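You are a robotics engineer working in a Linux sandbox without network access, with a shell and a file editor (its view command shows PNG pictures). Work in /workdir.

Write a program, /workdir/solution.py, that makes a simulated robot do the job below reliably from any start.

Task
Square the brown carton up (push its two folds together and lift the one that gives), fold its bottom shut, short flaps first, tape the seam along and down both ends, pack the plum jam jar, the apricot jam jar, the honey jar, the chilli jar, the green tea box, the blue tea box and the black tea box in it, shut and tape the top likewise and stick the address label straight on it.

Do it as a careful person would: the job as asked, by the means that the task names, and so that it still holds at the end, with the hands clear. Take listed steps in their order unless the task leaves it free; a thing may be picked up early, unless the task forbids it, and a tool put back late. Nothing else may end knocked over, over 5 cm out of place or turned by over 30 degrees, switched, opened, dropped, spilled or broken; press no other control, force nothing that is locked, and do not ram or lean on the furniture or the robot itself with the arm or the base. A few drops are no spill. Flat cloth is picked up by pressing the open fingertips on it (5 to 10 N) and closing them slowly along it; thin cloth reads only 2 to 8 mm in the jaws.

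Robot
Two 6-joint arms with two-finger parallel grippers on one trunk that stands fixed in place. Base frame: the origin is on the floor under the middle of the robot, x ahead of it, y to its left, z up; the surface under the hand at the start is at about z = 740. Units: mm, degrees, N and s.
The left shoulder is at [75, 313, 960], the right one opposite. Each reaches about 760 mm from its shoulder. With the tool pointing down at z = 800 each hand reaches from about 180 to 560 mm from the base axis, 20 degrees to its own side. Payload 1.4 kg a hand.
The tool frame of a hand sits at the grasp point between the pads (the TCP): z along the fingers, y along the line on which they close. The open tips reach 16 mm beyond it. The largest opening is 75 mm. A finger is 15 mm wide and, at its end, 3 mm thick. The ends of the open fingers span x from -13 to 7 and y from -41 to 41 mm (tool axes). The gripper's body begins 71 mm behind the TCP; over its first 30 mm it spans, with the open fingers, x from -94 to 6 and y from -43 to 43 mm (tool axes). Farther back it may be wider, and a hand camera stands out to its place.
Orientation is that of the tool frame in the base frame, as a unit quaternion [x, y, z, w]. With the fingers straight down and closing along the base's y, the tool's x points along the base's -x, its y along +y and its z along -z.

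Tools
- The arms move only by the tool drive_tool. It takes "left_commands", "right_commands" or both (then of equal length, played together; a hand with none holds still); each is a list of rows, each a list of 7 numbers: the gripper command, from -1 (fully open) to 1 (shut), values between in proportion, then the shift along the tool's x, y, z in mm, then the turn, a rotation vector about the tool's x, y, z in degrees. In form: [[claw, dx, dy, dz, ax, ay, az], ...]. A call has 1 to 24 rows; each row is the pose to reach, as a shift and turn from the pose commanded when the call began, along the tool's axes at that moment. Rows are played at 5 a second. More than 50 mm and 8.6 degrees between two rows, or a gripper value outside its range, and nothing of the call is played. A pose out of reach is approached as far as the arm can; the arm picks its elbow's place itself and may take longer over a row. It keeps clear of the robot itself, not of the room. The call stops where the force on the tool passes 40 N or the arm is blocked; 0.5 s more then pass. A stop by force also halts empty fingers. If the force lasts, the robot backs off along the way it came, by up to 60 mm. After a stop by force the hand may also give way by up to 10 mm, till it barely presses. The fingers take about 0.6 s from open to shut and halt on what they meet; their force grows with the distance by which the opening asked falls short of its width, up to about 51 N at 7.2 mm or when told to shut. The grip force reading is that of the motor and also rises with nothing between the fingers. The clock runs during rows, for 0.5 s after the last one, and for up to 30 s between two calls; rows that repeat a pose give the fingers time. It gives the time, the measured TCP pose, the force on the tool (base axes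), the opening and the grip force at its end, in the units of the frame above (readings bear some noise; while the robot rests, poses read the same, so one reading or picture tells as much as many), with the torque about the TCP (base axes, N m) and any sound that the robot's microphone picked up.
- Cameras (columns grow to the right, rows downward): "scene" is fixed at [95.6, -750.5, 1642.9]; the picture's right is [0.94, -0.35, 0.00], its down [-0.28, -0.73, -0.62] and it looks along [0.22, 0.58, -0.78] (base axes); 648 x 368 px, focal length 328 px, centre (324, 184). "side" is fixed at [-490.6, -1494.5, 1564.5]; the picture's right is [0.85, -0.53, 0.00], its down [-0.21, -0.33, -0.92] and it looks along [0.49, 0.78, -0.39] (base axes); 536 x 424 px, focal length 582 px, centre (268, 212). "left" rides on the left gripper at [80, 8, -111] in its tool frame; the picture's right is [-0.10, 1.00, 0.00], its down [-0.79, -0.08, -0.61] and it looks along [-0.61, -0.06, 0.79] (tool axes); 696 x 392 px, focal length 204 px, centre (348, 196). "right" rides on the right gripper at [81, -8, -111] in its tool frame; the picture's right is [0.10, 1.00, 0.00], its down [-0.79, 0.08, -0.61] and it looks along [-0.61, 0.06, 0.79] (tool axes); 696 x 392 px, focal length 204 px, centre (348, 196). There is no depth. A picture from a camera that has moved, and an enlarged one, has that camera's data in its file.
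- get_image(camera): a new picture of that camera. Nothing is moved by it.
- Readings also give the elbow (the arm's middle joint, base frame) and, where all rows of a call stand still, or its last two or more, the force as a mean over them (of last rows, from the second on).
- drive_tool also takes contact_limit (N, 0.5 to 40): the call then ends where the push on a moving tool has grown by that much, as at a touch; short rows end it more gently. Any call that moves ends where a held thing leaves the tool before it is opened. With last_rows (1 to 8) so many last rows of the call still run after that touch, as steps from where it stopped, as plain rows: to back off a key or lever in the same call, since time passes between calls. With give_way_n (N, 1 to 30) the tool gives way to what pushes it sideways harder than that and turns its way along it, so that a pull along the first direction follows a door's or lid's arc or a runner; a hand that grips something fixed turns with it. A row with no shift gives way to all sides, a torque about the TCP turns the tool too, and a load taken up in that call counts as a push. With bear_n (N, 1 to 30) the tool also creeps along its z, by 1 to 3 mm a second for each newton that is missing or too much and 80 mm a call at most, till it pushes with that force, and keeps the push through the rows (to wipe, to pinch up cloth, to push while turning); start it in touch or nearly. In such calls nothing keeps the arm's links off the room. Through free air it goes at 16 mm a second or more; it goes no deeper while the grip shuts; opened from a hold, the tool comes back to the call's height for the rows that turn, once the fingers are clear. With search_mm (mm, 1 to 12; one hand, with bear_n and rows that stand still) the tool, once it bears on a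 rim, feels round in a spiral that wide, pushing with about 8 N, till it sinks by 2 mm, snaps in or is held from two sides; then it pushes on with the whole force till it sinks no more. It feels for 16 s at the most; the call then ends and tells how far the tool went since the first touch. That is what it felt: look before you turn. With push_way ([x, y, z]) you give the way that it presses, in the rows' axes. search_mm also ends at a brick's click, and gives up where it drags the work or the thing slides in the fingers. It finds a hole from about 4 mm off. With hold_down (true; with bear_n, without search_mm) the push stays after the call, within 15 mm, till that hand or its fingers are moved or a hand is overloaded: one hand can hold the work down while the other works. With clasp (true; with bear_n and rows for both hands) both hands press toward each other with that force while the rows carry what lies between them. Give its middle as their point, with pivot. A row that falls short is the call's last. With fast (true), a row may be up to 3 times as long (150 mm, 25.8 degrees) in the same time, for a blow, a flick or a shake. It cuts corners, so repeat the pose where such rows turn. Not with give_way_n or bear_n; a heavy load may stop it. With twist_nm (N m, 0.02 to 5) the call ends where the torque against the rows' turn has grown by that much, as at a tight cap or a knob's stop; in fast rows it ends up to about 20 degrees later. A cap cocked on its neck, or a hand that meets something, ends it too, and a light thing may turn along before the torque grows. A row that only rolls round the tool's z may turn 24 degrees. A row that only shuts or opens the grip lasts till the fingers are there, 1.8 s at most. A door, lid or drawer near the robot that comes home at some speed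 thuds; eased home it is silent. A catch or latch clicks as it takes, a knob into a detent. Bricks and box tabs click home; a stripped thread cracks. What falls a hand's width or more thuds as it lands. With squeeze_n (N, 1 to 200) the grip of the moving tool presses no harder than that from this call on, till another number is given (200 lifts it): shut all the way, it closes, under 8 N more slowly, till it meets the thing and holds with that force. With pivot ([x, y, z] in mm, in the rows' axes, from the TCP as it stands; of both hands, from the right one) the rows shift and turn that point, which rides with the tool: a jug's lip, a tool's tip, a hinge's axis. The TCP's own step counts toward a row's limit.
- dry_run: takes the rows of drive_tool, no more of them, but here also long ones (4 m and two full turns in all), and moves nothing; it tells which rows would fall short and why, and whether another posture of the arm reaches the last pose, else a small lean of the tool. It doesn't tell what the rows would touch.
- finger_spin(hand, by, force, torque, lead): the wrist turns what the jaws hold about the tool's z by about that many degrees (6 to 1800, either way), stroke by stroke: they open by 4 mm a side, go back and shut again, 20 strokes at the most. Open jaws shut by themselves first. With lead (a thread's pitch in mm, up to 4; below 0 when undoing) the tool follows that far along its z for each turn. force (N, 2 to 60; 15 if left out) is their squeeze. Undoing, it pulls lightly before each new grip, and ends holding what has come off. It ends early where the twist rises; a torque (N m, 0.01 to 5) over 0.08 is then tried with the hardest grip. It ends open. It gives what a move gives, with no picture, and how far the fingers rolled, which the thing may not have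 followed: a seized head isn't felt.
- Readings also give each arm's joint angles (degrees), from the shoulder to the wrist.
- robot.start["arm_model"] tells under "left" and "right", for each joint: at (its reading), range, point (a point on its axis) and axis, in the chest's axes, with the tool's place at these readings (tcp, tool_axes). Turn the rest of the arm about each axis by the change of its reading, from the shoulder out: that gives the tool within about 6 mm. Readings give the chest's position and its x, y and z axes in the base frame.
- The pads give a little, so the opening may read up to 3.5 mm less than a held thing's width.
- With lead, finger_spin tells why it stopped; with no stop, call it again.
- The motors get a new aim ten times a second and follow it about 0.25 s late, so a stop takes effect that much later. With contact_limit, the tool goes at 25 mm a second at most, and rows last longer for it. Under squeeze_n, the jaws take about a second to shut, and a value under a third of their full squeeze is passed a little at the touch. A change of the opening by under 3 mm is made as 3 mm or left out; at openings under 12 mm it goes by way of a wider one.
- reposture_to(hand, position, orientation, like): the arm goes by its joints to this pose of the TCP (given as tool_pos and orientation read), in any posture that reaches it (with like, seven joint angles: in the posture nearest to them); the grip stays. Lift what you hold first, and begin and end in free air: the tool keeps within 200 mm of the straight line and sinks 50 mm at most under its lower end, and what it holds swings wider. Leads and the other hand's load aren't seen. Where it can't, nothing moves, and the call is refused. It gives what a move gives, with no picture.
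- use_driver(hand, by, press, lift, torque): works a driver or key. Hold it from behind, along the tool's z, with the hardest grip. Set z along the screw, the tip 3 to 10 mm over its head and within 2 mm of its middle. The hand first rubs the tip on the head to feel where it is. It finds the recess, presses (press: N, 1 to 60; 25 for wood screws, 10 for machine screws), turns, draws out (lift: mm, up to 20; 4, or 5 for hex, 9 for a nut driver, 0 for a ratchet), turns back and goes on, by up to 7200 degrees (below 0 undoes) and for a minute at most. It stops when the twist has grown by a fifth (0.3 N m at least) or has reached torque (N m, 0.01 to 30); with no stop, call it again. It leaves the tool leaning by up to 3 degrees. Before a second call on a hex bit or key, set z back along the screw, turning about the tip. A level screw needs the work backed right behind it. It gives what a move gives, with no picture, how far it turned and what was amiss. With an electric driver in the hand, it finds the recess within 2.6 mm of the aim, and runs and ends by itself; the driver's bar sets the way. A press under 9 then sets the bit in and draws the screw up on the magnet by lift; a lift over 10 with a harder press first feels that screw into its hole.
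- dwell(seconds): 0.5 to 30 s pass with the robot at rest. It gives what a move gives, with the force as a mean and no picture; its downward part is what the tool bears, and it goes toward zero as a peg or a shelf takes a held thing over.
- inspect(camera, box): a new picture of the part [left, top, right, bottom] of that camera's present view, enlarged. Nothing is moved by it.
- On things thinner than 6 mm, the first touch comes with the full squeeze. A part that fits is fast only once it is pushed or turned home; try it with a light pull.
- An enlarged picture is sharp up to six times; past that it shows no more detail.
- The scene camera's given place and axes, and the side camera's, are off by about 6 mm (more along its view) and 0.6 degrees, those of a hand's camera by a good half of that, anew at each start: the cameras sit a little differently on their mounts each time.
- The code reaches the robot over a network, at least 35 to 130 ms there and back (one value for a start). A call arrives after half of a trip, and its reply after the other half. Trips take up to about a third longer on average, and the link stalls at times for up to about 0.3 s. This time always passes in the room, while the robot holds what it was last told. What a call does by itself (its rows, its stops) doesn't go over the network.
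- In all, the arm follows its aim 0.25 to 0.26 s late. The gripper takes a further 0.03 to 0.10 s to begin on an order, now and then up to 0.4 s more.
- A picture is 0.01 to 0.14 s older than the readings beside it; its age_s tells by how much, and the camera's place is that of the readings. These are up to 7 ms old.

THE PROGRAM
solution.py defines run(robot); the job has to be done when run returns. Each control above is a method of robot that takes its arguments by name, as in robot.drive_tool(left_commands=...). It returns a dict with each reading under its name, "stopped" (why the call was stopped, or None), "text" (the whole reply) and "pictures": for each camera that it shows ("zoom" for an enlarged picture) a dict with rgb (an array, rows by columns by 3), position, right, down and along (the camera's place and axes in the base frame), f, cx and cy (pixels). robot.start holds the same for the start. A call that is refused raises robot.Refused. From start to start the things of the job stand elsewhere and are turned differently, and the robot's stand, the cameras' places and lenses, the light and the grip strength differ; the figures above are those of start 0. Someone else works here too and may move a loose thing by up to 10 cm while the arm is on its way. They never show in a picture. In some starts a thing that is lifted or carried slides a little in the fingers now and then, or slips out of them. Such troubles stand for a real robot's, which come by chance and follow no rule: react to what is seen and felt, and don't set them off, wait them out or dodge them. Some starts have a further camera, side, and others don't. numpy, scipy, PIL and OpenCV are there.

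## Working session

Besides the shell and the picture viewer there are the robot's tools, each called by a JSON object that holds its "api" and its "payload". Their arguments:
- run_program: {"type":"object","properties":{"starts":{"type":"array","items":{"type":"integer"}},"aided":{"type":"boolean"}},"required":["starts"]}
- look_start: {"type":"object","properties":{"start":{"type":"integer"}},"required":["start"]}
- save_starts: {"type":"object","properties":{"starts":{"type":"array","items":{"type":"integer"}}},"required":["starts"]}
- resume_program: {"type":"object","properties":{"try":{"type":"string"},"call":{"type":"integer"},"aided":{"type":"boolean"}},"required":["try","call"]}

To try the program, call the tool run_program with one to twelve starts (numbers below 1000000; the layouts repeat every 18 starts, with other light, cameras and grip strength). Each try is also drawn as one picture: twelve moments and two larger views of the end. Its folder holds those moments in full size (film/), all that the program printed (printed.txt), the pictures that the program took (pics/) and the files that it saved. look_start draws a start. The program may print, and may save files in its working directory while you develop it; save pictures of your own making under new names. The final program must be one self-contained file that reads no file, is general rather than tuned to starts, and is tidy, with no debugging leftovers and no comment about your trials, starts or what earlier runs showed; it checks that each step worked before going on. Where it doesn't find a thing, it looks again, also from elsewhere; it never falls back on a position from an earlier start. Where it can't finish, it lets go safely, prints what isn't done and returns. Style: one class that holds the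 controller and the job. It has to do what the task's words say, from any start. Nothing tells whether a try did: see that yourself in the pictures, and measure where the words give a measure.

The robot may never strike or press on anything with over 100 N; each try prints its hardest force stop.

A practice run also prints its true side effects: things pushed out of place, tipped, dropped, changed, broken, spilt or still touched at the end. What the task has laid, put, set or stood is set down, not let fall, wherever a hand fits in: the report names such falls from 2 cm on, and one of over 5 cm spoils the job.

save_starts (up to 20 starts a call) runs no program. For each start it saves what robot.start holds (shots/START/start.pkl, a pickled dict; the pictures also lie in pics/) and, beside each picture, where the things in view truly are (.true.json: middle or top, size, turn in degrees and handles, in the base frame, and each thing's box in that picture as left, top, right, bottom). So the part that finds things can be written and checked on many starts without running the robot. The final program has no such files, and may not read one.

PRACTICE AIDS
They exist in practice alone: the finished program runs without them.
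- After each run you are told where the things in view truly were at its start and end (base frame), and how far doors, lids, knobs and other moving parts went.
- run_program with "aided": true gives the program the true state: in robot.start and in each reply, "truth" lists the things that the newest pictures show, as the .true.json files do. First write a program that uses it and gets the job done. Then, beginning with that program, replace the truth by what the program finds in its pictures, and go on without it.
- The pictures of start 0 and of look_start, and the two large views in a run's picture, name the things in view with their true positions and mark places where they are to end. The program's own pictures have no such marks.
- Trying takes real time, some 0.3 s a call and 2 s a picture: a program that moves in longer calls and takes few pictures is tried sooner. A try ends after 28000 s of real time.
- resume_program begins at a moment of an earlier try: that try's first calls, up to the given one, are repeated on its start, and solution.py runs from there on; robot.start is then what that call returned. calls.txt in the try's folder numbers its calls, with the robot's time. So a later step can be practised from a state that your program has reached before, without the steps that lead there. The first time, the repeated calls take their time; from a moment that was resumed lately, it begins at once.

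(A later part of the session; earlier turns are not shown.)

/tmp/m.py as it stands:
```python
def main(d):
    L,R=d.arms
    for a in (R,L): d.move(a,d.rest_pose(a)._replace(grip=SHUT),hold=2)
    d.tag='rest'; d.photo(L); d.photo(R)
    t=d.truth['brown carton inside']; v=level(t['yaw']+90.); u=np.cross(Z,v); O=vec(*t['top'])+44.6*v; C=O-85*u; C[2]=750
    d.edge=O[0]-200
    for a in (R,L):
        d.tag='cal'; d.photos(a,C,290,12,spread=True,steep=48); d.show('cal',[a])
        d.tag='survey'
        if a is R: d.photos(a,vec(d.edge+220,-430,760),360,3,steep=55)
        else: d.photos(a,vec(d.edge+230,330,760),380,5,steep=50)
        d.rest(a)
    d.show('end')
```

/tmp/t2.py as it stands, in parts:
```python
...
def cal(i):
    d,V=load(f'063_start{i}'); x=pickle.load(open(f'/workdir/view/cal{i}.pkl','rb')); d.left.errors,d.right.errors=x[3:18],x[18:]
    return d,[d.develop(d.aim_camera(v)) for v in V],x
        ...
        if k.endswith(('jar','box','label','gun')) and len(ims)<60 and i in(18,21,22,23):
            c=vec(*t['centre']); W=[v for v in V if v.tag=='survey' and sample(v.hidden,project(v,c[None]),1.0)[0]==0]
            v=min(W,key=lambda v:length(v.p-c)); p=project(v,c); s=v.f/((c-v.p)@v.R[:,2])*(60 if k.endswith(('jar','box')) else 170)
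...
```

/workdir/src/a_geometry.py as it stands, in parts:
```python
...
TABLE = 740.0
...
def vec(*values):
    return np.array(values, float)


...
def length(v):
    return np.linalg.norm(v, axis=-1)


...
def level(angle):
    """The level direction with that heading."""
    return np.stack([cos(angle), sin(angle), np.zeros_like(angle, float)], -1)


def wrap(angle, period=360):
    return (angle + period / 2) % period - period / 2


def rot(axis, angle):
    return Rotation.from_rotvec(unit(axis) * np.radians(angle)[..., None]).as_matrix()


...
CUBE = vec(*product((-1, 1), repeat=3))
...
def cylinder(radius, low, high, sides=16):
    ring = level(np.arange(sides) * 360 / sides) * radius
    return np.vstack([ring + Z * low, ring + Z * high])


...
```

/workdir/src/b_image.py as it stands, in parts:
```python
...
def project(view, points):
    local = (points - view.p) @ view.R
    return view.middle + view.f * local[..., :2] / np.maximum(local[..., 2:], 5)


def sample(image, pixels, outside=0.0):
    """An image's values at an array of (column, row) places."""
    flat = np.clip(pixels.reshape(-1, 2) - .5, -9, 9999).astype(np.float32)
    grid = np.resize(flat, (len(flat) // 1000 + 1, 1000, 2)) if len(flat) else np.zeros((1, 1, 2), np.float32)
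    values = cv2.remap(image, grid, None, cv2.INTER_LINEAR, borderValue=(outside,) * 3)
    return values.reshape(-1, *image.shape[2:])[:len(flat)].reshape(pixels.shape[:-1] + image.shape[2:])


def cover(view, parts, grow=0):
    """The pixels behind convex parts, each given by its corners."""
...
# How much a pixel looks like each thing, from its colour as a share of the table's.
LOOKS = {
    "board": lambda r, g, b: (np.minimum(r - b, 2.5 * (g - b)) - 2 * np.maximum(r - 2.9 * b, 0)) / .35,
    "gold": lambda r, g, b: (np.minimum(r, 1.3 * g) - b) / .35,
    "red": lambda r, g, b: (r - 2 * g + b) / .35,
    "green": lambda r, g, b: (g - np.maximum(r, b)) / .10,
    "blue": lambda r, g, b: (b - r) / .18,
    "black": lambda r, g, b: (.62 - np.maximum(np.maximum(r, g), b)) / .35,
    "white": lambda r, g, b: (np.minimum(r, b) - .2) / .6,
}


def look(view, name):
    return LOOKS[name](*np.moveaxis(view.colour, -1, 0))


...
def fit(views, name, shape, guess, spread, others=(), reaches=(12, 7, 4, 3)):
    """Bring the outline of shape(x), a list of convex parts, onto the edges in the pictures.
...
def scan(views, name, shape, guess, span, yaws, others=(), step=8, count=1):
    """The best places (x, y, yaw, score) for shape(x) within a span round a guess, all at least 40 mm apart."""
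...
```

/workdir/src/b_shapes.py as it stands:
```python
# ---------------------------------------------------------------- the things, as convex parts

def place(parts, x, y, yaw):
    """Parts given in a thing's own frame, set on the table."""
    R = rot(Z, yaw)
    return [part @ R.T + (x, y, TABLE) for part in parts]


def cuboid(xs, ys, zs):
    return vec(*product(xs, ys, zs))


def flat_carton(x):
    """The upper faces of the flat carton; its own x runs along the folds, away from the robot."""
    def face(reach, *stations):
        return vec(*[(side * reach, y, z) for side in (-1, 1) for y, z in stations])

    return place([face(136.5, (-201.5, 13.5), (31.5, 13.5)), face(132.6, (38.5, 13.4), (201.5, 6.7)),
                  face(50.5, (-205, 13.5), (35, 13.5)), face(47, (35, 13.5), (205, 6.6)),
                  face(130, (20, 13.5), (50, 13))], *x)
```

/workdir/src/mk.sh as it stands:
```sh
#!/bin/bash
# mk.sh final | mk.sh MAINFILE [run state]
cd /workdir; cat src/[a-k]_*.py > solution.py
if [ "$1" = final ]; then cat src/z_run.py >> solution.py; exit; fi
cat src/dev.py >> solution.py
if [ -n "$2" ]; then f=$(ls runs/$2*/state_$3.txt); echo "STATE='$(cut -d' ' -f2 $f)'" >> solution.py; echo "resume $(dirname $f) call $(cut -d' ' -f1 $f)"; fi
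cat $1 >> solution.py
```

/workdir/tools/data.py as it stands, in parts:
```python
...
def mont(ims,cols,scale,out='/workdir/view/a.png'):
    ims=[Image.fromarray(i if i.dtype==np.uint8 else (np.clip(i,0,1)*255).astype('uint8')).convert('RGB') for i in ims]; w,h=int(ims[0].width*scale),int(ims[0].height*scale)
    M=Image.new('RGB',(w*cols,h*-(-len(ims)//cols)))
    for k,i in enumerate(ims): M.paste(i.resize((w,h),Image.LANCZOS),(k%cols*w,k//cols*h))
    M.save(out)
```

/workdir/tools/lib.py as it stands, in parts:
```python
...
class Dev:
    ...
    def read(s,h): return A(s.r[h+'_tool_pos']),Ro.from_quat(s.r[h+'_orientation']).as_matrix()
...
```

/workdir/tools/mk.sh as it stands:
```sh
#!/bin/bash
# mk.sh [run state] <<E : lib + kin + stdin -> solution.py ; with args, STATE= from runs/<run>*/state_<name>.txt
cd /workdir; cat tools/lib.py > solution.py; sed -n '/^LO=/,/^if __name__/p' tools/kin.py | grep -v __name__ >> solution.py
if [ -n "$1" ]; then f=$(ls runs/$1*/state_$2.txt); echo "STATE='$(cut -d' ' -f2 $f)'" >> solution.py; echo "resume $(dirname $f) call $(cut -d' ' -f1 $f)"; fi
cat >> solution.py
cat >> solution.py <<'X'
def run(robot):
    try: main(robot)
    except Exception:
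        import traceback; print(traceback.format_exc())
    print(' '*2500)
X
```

View /workdir/view/a.png

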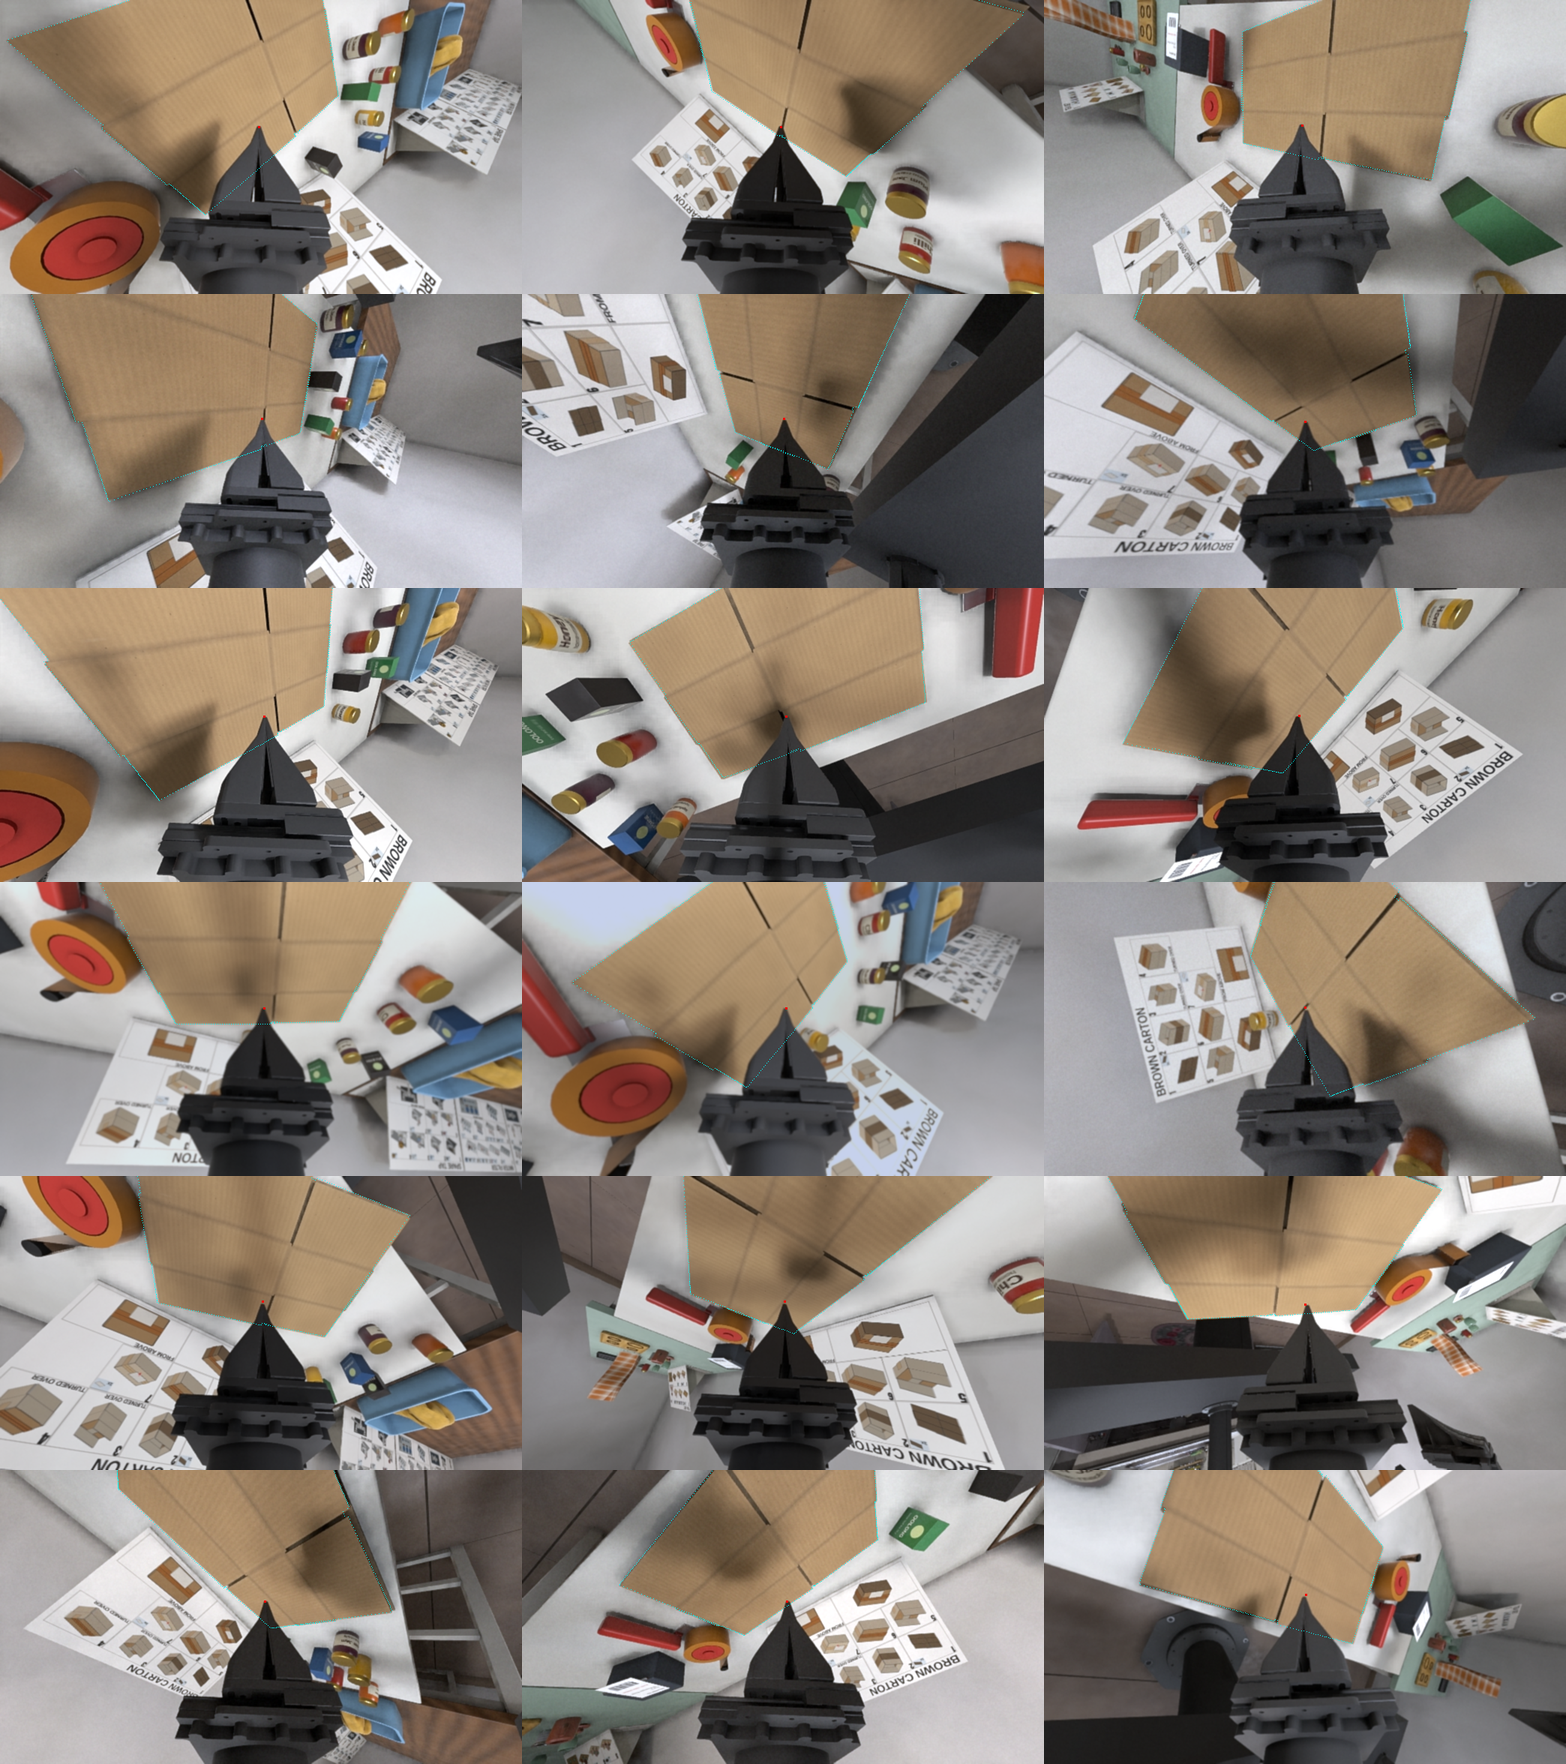

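```bash
cd /workdir; sed -i "s/W=\[v for v in V if v.tag=='survey' and /W=[v for v in V if /" /tmp/t2.py; python3 /tmp/t2.py; cat > /tmp/t3.py <<'E'
import sys; sys.path.insert(0,'/tmp')
from t2 import *
np.set_printoptions(precision=0)
for i in range(18,24):
    d,V,x=cal(i); out=[]
    for k,v in enumerate(V):
        r=fit([v],'board',flat_carton,x[:3],(10,10,3))
        if r.seen[0]>25 and length(r.x[:2]-x[:2])>2.5: out.append((k,v.tag[0],(r.x[:2]-x[:2]).round().astype(int).tolist(),int(r.support*100),int(length(v.p[:2]-x[:2])),int(v.p[2])))
    print(i,out)
E
python3 /tmp/t3.py
```

```text
lid 314 med [0.59 0.5  0.29] r/g [1.14 1.19 1.21] b/g [0.51 0.55 0.65] g [0.43 0.5  0.71]
green tea box 162 med [0.35 0.6  0.41] r/g [0.55 0.59 0.88] b/g [0.65 0.69 0.77] g [0.42 0.6  0.71]
blue tea box 149 med [0.31 0.45 0.64] r/g [0.64 0.69 0.82] b/g [1.17 1.47 1.53] g [0.34 0.45 0.53]
black tea box 159 med [0.28 0.27 0.26] r/g [0.99 1.04 1.09] b/g [0.89 0.99 1.03] g [0.18 0.27 0.39]
handle 79 med [0.85 0.35 0.34] r/g [2.   2.28 2.62] b/g [0.95 0.98 1.01] g [0.28 0.35 0.46]
roll 79 med [0.79 0.45 0.24] r/g [1.48 1.7  2.73] b/g [0.45 0.57 0.83] g [0.29 0.45 0.55]
core 82 med [0.82 0.28 0.25] r/g [2.76 2.98 3.21] b/g [0.87 0.91 0.94] g [0.25 0.28 0.31]
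board 163 med [0.77 0.64 0.49] r/g [1.2  1.21 1.22] b/g [0.74 0.75 0.77] g [0.53 0.64 0.69]
18 [(0, 'r', [-13, 14], 68, 488, 1112), (12, 'c', [-1, 3], 95, 179, 977), (14, 's', [-8, -2], 90, 178, 1056), (15, 's', [0, -5], 89, 314, 1124), (16, 's', [-10, -10], 50, 495, 1065), (28, 'c', [-2, -2], 88, 168, 993), (32, 's', [-9, 14], 67, 574, 1079)]
19 [(15, 's', [-7, -5], 85, 583, 1093), (25, 'c', [-4, 0], 93, 189, 972), (29, 's', [-1, 3], 94, 128, 1086), (30, 's', [4, 2], 94, 197, 1167), (31, 's', [1, 4], 80, 418, 1096)]
20 [(0, 'r', [-3, 4], 93, 395, 1115), (4, 'c', [-1, 6], 93, 118, 978), (6, 'c', [0, 4], 94, 197, 984), (11, 'c', [0, -3], 89, 144, 968), (15, 's', [-4, -5], 87, 586, 1052), (24, 'c', [-2, -4], 83, 167, 968), (29, 's', [-5, 1], 94, 182, 1025), (30, 's', [-3, 2], 90, 267, 1141), (31, 's', [-5, 5], 93, 412, 1075), (32, 's', [-5, 2], 90, 478, 1090), (33, 's', [-3, -1], 86, 248, 1124)]
21 [(0, 'r', [0, 3], 88, 439, 1115), (1, 'r', [-6, -4], 85, 410, 1119), (11, 'c', [-4, 2], 67, 181, 977), (13, 'c', [2, -1], 74, 153, 1007), (15, 's', [-5, -14], 47, 553, 1119), (16, 's', [-7, -2], 73, 414, 1095), (19, 'c', [5, 2], 89, 184, 962), (29, 's', [-1, 4], 86, 268, 1033), (30, 's', [2, 5], 84, 338, 1142), (31, 's', [-2, 3], 90, 476, 1081), (32, 's', [5, 3], 92, 547, 1093)]
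22 [(0, 'r', [0, 4], 89, 395, 1108), (4, 'c', [-2, 2], 82, 161, 955), (7, 'c', [-1, -3], 82, 165, 972), (9, 'c', [2, -3], 92, 142, 964), (14, 's', [-6, -3], 73, 379, 1084), (16, 's', [-13, -8], 68, 591, 1072), (17, 'c', [3, -1], 91, 190, 975), (19, 'c', [-3, 4], 78, 192, 958), (29, 's', [3, 4], 84, 202, 1109), (30, 's', [6, 9], 90, 541, 1049), (31, 's', [1, 4], 82, 393, 1149), (32, 's', [2, 9], 75, 422, 1097)]
23 [(1, 'r', [-8, -5], 85, 424, 1110), (3, 'c', [-4, 0], 80, 179, 948), (4, 'c', [-1, 3], 95, 152, 973), (15, 's', [-10, -15], 70, 607, 1096), (20, 'c', [-4, -2], 76, 186, 966), (25, 'c', [-4, -1], 93, 159, 1018), (30, 's', [-2, -1], 91, 436, 1079), (31, 's', [-1, -2], 71, 532, 1094)]
```

View /workdir/view/a.png

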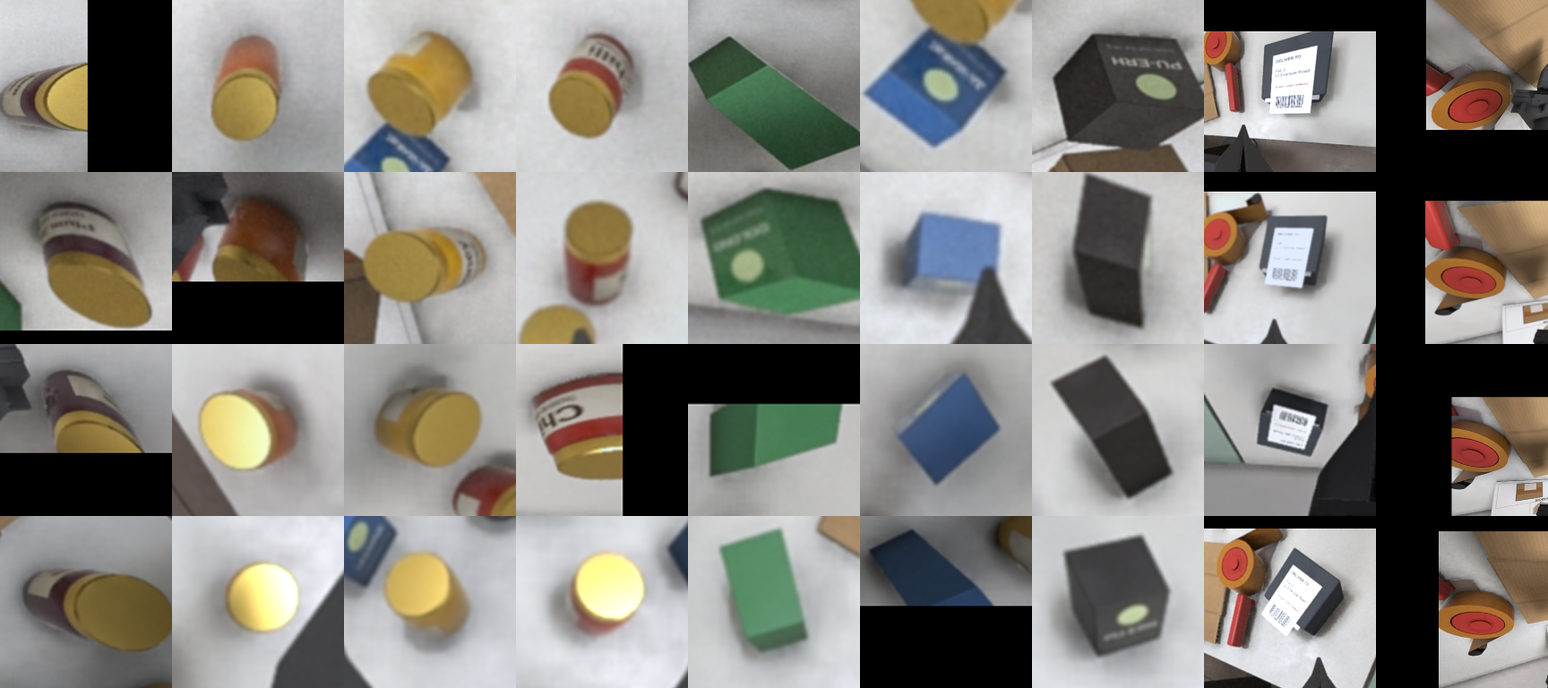

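```bash
cd /workdir; python3 - <<'E'
s=open('/workdir/src/b_image.py').read()
a=s.index('LOOKS = {'); b=s.index('def look(')
s=s[:a]+'''LOOKS = {
    "board": lambda r, g, b: (np.minimum(r - b, 2.5 * (g - b)) - 2 * np.maximum(r - 2.5 * b, 0)) / .28,
    "gold": lambda r, g, b: (np.minimum(r, g) - 1.2 * b) / .16,
    "red": lambda r, g, b: (r - 2 * g + b) / .35,
    "green": lambda r, g, b: (g - np.maximum(r, b)) / .1,
    "blue": lambda r, g, b: (b - np.maximum(r, g)) / .1,
    "black": lambda r, g, b: (.6 - g - np.minimum(3 * (abs(r - g) + abs(b - g)), .4)) / .25,
    "white": lambda r, g, b: (np.minimum(r, b) - .25) / .45,
}


'''+s[b:]
s=s.rstrip('\n')+'''


GRID = np.stack(np.meshgrid(np.arange(100., 860, 5), np.arange(-740., 740, 5), TABLE, indexing="ij"), -1)[:, :, 0]


def carve(views, name, height, others=()):
    """A map over GRID of how well all pictures agree that a point at some height has a look."""
    total, weight = 0.0, .15
    for view in views:
        pixels = project(view, GRID + Z * height)
        seen = sample(np.maximum(view.hidden, cover(view, others, 2)), pixels, 1.0) == 0
        seen = seen * np.minimum(350 / length(GRID - view.p), 1) ** 2
        total, weight = total + seen * np.clip(sample(look(view, name), pixels), 0, 1), weight + seen
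    return total / weight


def peaks(chart, count):
    chart, places = cv2.GaussianBlur(chart, (0, 0), 2), []
    while len(places) < count and chart.max() > .2:
        places.append(GRID.reshape(-1, 3)[chart.argmax()])
        chart[length(GRID - places[-1]) < 42] = 0
    return places


'''
open('/workdir/src/b_image.py','w').write(s)
s=open('/workdir/src/b_shapes.py').read()
s=s.rstrip('\n')+'''


def gun_shape(x):
    """The red parts of the lying tape gun: its handle, with the origin in the middle, and the roll's core."""
    return place([cuboid((-65, 65), (-10, 10), (18, 40)), cylinder(38, 53, 54) + (126, 28, 0)], *x)


def label_shape(x):
    """The label on its feeder; its free end points along its own -x."""
    return place([cuboid((-57, 57), (-38, 38), (75,))], *x)


# Sizes of the goods as they stand and as they may lie.
JAR = (vec(46, 46, 62), vec(62, 46, 46))
TEA = (vec(52, 40, 68), vec(68, 52, 40), vec(68, 40, 52))


def good_shape(kind, size):
    """The shape function of a tea box, or of a jar's lid."""
    if kind != "gold":
        part = (CUBE + Z) * size / 2
    elif size[2] > size[0]:
        part = cylinder(22, 53, 62)
    else:
        part = cylinder(22, 22, 31) @ rot(Y, 90).T + Z * 23
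    return lambda x: place([part], *x)


'''
open('/workdir/src/b_shapes.py','w').write(s)
E
src/mk.sh /tmp/m.py; cat > /tmp/t3.py <<'E'
import sys; sys.path.insert(0,'/tmp')
from t2 import *
np.set_printoptions(precision=1)
ims=[]
for i in range(18,24):
    d,V,x=cal(i); T=d.truth; t0=time.time()
    t=T['brown carton inside']; v=level(t['yaw']+90.); u=np.cross(Z,v); C=vec(*t['top'])+44.6*v-85*u
    true=lambda p:(rot(Z,x[2]-t['yaw']-90)@(vec(*p)-C))[:2]+x[:2]
    w=carve(V,'white',0); ims.append(np.dstack([w,w,w])[::-1,::-1]); 
    cart=flat_carton(x[:3])
    ims.append(np.dstack([carve(V,'gold',60,cart)+carve(V,'black',25,cart)*.7,carve(V,'gold',60,cart)+carve(V,'green',25,cart),carve(V,'blue',25,cart)+carve(V,'black',25,cart)*.7])[::-1,::-1])
    W=[v for v in V if v.tag!='cal']
    for kind,names,h in(('gold','jar',60),('green','green tea box',25),('blue','blue tea box',25),('black','black tea box',25)):
        size=JAR[0] if kind=='gold' else TEA[0]; sh=good_shape(kind,size); out=[]
        for p in peaks(carve(V,kind,h,cart)*(GRID[...,1]>-200),6 if kind=='gold' else 3):
            near=sorted([v for v in V if sample(v.hidden,project(v,p[None]+Z*40),1.0)[0]==0],key=lambda v:length(v.p-p))[:6]
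            if not near: continue
            g=scan(near,kind,sh,p*(1,1,0),(20,20),[0.] if kind=='gold' else np.arange(0,180,15.),step=5)[0]
            r=fit(near,kind,sh,g[:3],(10,10,20),reaches=(6,4,3))
            k=min([k for k in T if k.endswith(names)],key=lambda k:length(true(T[k]['centre'])-r.x[:2])); e=r.x[:2]-true(T[k]['centre'])
            out.append(f"{g[3]:.2f}/{r.support:.2f}"+(f" e={e}"+(f" {wrap(r.x[2]-T[k]['yaw']-(x[2]-t['yaw']-90),180):.0f}" if kind!='gold' else '') if length(e)<30 else f" FALSE{r.x[:2].round()}"))
        print(i,kind,' | '.join(out))
    R=[v for v in W if v.arm is d.right]
    g=scan(R,'red',gun_shape,vec(380,-330,0),(200,200),np.arange(-60,61,8.),step=10)[0]; r=fit(R,'red',gun_shape,g[:3],(10,10,10)); G=T['red tape gun']
    print('   gun',round(g[3],2),round(r.support,2),r.x[:2]-true(G['handles'][0]),round(r.x[2]-G['yaw']-(x[2]-t['yaw']-90),1),end='')
    g=scan(R,'white',label_shape,vec(450,-470,0),(200,200),np.arange(-60,61,8.),step=8)[0]; r=fit(R,'white',label_shape,g[:3],(10,10,10)); G=T['address label']
    print('   label',round(g[3],2),round(r.support,2),r.x[:2]-true(G['centre']),round(r.x[2]-G['yaw']-90-(x[2]-t['yaw']-90),1),round(time.time()-t0,1))
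mont(ims,4,1.3)
E
python3 /tmp/t3.py
```

```text
18 gold 0.18/0.38 FALSE[409. 657.] | 0.07/0.39 FALSE[415. 580.] | 0.21/0.34 FALSE[471. 637.] | 0.80/0.81 e=[ 1.  -0.7] | 0.09/0.33 FALSE[400. 630.] | 0.03/0.39 FALSE[423. 575.]
18 green 0.63/0.70 e=[-0.3 -0.3] -2 | 0.29/0.36 e=[14.3 20.9] -22 | 0.44/0.35 e=[ -6.9 -15.7] -16
18 blue 0.17/0.30 FALSE[564. 709.] | 0.16/0.40 FALSE[505. 507.] | 0.17/0.36 FALSE[583. 539.]
18 black 0.06/0.22 FALSE[122.  40.] | 0.05/0.22 FALSE[145. -31.] | 0.06/0.28 FALSE[ 82. -64.]
   gun 0.59 0.82 [ 5.6 -0.3] 0.1   label 0.53 0.77 [3.3 0.9] 0.9 2.7
19 gold 0.59/0.60 e=[ 2.8 -0.8] | 0.29/0.37 FALSE[ 387. -145.] | 0.53/0.74 e=[-0.1 -3.5] | 0.64/0.93 e=[ 2.4 -2.9] | 0.70/0.95 e=[2.4 0.1] | 0.27/0.26 FALSE[ 414. -136.]
19 green 0.60/0.89 e=[0.6 0.1] -1 | 0.37/0.53 e=[ 7.7 13.1] -5 | 0.09/0.26 FALSE[495. 398.]
19 blue 0.26/0.42 FALSE[253. 708.] | 0.20/0.39 FALSE[340. 700.] | 0.24/0.39 FALSE[355. 704.]
19 black 0.09/0.30 FALSE[118. 320.] | 0.10/0.38 FALSE[114. 395.] | 0.11/0.34 FALSE[122. 255.]
   gun 0.44 0.88 [-0.4  1.5] -0.3   label 0.56 0.97 [-3.9  0.5] 0.1 2.8
20 gold 0.78/0.78 e=[ 1.3 -0.1] | 0.84/0.78 e=[ 0.8 -0.1] | 0.55/0.49 e=[-2.3 -2.8] | 0.87/0.91 e=[-1.3 -0.9] | 0.13/0.19 FALSE[494. 759.] | 0.16/0.39 FALSE[521. 700.]
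20 green 0.77/0.84 e=[-1.2 -1.6] 1 | 0.39/0.56 e=[2.6 4.8] -87 | 0.24/0.39 e=[  2.  -11.1] 46
20 blue 0.16/0.39 FALSE[617. 724.] | 0.17/0.31 FALSE[609. 672.] | 0.14/0.28 FALSE[585. 659.]
20 black 0.07/0.24 FALSE[ 82. 163.] | 0.04/0.19 FALSE[114.  87.] | 0.07/0.26 FALSE[ 83. 173.]
   gun 0.49 0.85 [3.8 1. ] -0.5   label 0.58 0.97 [-0.3 -0.5] -0.0 2.8
21 gold 0.11/0.29 FALSE[493. 705.] | 0.17/0.35 FALSE[428. 702.] | 0.74/0.61 e=[-1.5 -3.5] | 0.14/0.20 FALSE[508. 664.] | 0.83/0.78 e=[ 5.8 -4.3] | 0.05/0.15 FALSE[ 510. -157.]
21 green 0.70/0.74 e=[ 2.3 -4.4] -5 | 0.39/0.48 e=[12.  -1.3] 82 | 0.31/0.47 e=[ -6.2 -10.4] 77
21 blue 0.14/0.32 FALSE[612. 693.] | 0.21/0.39 FALSE[519. 610.] | 0.18/0.45 FALSE[592. 613.]
21 black 0.06/0.23 FALSE[130.  20.] | 0.04/0.32 FALSE[ 94. 261.] | 0.06/0.28 FALSE[111. 288.]
   gun 0.66 0.77 [0.2 0.2] -0.2   label 0.54 0.97 [-6.8  0.6] -0.7 2.8
22 gold 0.11/0.18 FALSE[448. 754.] | 0.78/0.75 e=[ 2.2 -1. ] | 0.12/0.25 FALSE[439. 695.] | 0.73/0.74 e=[1.8 1.1] | 0.16/0.32 FALSE[388. 740.] | 0.54/0.44 e=[-2.4 -1. ]
22 green 0.57/0.85 e=[0.4 2.8] -1 | 0.35/0.69 e=[1.6 1.8] -3 | 0.18/0.31 e=[ 7.3 20.9] 51
22 blue 0.17/0.26 FALSE[560. 631.] | 0.19/0.28 FALSE[295. 687.] | 0.76/0.80 e=[0.8 2.6] -3
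22 black 0.06/0.09 FALSE[ 120. -176.] | 0.06/0.08 FALSE[  93. -105.] | 0.05/0.12 FALSE[127. -12.]
   gun 0.55 0.77 [2.4 0. ] 0.7   label 0.24 0.92 [-2.9  3.6] -0.0 2.7
23 gold 0.79/0.88 e=[ 2.3 -0.6] | 0.54/0.62 e=[ 2.1 -1.4] | 0.33/0.34 FALSE[ 475. -198.] | 0.14/0.32 FALSE[508. 742.] | 0.51/0.78 e=[ 4.7 -3.6] | 0.19/0.32 FALSE[491. 676.]
23 green 0.83/0.89 e=[ 1.  -0.6] -1 | 0.38/0.89 e=[ 0.9 -0.4] 0 | 0.25/0.22 e=[-11.3 -14.9] 7
23 blue 0.66/0.79 e=[ 0.1 -0.8] -0 | 0.18/0.30 FALSE[615. 667.] | 0.17/0.41 FALSE[524. 652.]
23 black 0.08/0.17 FALSE[ 96. 108.] | 0.09/0.20 FALSE[ 95. 132.] | 0.06/0.21 FALSE[106.  32.]
   gun 0.45 0.88 [-1.3 -1.1] -0.4   label 0.67 0.97 [-6.4 -0.2] -0.3 2.7
```

View /workdir/view/a.png

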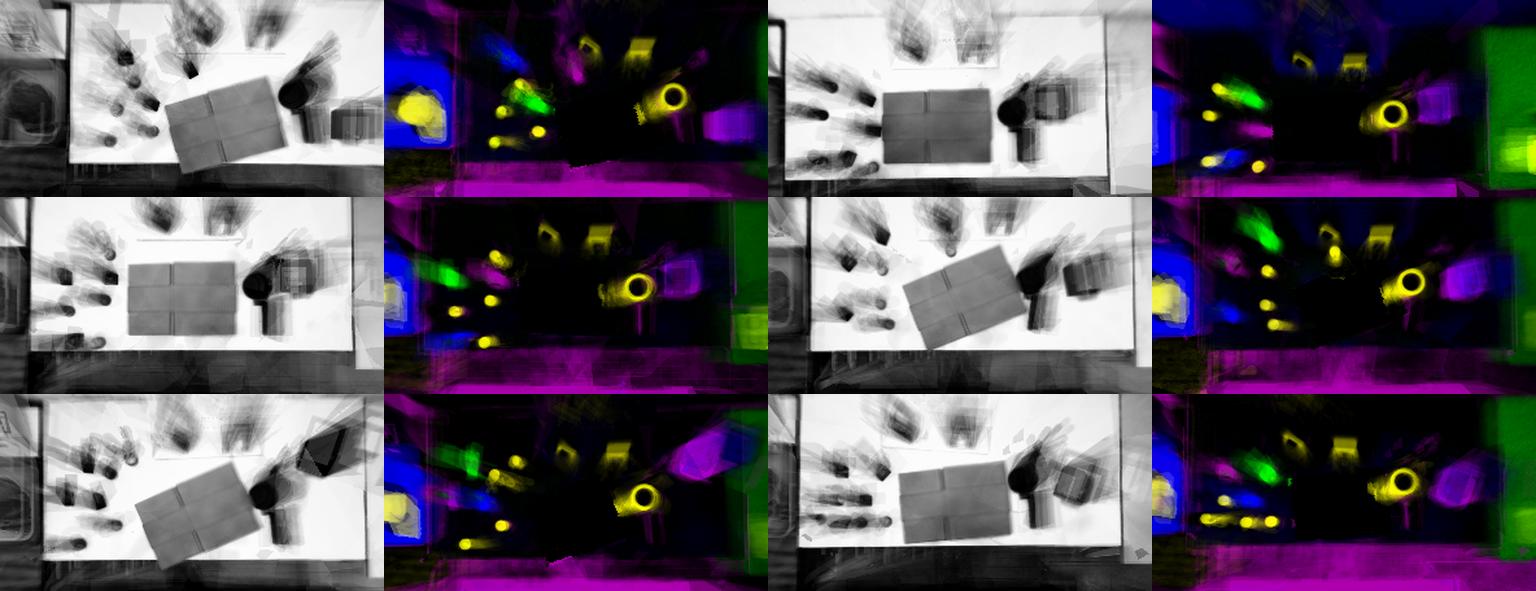

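```bash
cd /workdir
for r in 032 033 044 046 048 049 055 057 058 059 060 061; do f=$(ls -d runs/$r*)/solution.py; echo "### $r"; awk '/^def (main|run)\(/{p=1} p' $f | grep -v '^STATE' | cut -c1-330 | tail -16; done 2>&1 | cut -c1-330 | head -120
```

```text
### 032
def main(robot):
    d=Dev(robot)
    def look(tag=''): d.zoom('scene',A(430,-30,930),500); print(tag,end=''); d.angles()
    take_gun(d,A(383,-329,769),np.eye(3),STD); d.go(right=(d.aim['right'][0]+Z*60,None),quiet=True)
    p,R=hand_on(*PARK,STD); d.go(right=(p+Z*110,R),quiet=True); put_gun(d,*PARK,STD); d.pic('scene'); print(d.truth['red tape gun'])
    square(d); O,u,v=carton_frame(d)
    a=d.truth['brown carton right wall']['now']; Q=O-90*cos(a)*u+90*Z-30*v
    turn(d,Q,u,A(415,-55,740+166.5),rot(Z,10)@Y,lambda b:740+166.5*sin(b)+90*cos(b),p0=32,p1=95)
    look('up'); d.mark('up')
    flaps(d,187,look)
def run(robot):
    try: main(robot)
    except Exception:
        import traceback; print(traceback.format_exc())
    print(' '*2500)
### 033
def main(robot):
    d=Dev(robot,state=STATE)
    def look(tag=''): d.zoom('side',A(430,-30,930),500); print(tag,end=''); d.angles()
    flaps(d,187,look)
    C,u,v=standing(d); f=flap_poses(C,u,187)
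    p,R=hand_on(*PARK,FLIP); d.go(right=[(A(380,-300,1000),DOWN),(p+Z*200,R)],left=f['hold'](90,60),quiet=True)
    take_gun(d,*PARK,FLIP); d.pic('right'); d.go(right=(p+Z*200,R),quiet=True)
    d.go(right=gun_pose(f['P'](-190,0,-30),u,92)); d.pic('right'); look('gun'); d.mark('gun')
    d.go(left=[f['hold'](45,60),f['hold'](0,50,10)],step=10,hold=2); look('hold'); d.pic('left'); d.mark('hold')
def run(robot):
    try: main(robot)
    except Exception:
        import traceback; print(traceback.format_exc())
    print(' '*2500)
### 044
def main(robot):
    d=Dev(robot,state=STATE)
    def look(tag=''): d.zoom('scene',A(430,-60,900),480); print(tag,end=''); d.angles()
    longs(d,187,look,(A(430,-70,740),54))
    C,u,v=standing(d); assert d.truth['brown carton front bottom flap']['now']>70
    fetch_gun(d,C,u,187); d.mark('gun')
    tape(d,187,look)
    d.go(left=(C+Z*200+u*200,frame(-Z*cos(20)-u*sin(20),u),-1),quiet=True); d.pic('left'); look()
def run(robot):
    try: main(robot)
    except Exception:
        import traceback; print(traceback.format_exc())
    print(' '*2500)
### 046
def main(robot):
    d=Dev(robot,state=STATE)
    def look(tag=''): d.zoom('scene',A(430,-60,900),480); print(tag,end=''); d.angles()
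    C,u,v=standing(d); assert d.truth['brown carton front bottom flap']['now']>70
    fetch_gun(d,C,u,187); d.mark('gun')
    tape(d,187,look)
    d.go(left=(C+Z*200+u*200,frame(-Z*cos(20)-u*sin(20),u),-1),quiet=True); d.pic('left'); look()
def run(robot):
    try: main(robot)
    except Exception:
        import traceback; print(traceback.format_exc())
    print(' '*2500)
### 048
def main(robot):
    d=Dev(robot,state=STATE)
    def look(tag=''): d.zoom('scene',A(430,-60,860),620); t=d.truth['brown carton']; print(tag,t['centre'],t['yaw'],t['tilt'],d.truth['brown carton inside'])
    p,R=hand_on(*PARK,FLIP); d.move(right=(p+Z*200,R),step=20); put_gun(d,*PARK,FLIP); d.go(right=(p+Z*200,R),quiet=True); look()
    flip(d,look); d.angles()
def run(robot):
    try: main(robot)
    except Exception:
        import traceback; print(traceback.format_exc())
    print(' '*2500)
### 049
def main(robot):
    d=Dev(robot,state=STATE)
    def look(tag=''): d.zoom('scene',A(430,100,800),700); C,u,v=upright(d); print(tag,C,np.degrees(np.arctan2(v[1],v[0])).round(),end=''); d.angles()
    d.move(right=(A(300,-420,1000),DOWN)); look()
    drag(d,A(400,40,740),53); d.move(left=(A(330,330,1000),DOWN)); d.pic('left'); look(); d.mark('spot')
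    for k,t in d.truth.items():
        if 'carton' in k: print({a:b for a,b in t.items() if a in('name','centre','size','yaw','top')})
    pack(d,look)
def run(robot):
    try: main(robot)
    except Exception:
        import traceback; print(traceback.format_exc())
    print(' '*2500)
### 055
def main(robot):
    d=Dev(robot,state=STATE)
    def look(tag=''): d.zoom('scene',A(420,-40,820),520); C,u,v=upright(d); print(tag,C,np.degrees(np.arctan2(v[1],v[0])).round(),[round(d.truth[f'brown carton {n} top flap']['now']) for n in('right','left','front','back')])
    drag(d,A(405,-55,740),54); look(); d.mark('spot')
    close_top(d,look)
def run(robot):
    try: main(robot)
    except Exception:
        import traceback; print(traceback.format_exc())
    print(' '*2500)
### 057
def main(robot):
    d=Dev(robot,state=STATE)
    def look(tag=''): d.zoom('scene',A(420,-40,820),520); C,u,v=upright(d); print(tag,C,np.degrees(np.arctan2(v[1],v[0])).round(),[round(d.truth[f'brown carton {n} top flap']['now']) for n in('right','left','front','back')])
    longs_top(d,look)
def run(robot):
    try: main(robot)
    except Exception:
        import traceback; print(traceback.format_exc())
    print(' '*2500)
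### 058
def main(robot):
    d=Dev(robot,state=STATE)
    def look(tag=''): d.zoom('scene',A(420,-40,820),520); C,u,v=upright(d); print(tag,C,np.degrees(np.arctan2(v[1],v[0])).round(),[round(d.truth[f'brown carton {n} top flap']['now']) for n in('right','left','front','back')])
    global standing; standing=upright
    C,u,v=upright(d)
    G=d.truth['red tape gun']; print(G)
    global PARK; PARK=(A(G['handles'][0]),rot(Z,G['yaw']))
    fetch_gun(d,C,u,102.5); d.mark('gun')
    tape(d,102.5,look)
def run(robot):
    try: main(robot)
    except Exception:
        import traceback; print(traceback.format_exc())
    print(' '*2500)
### 059
```

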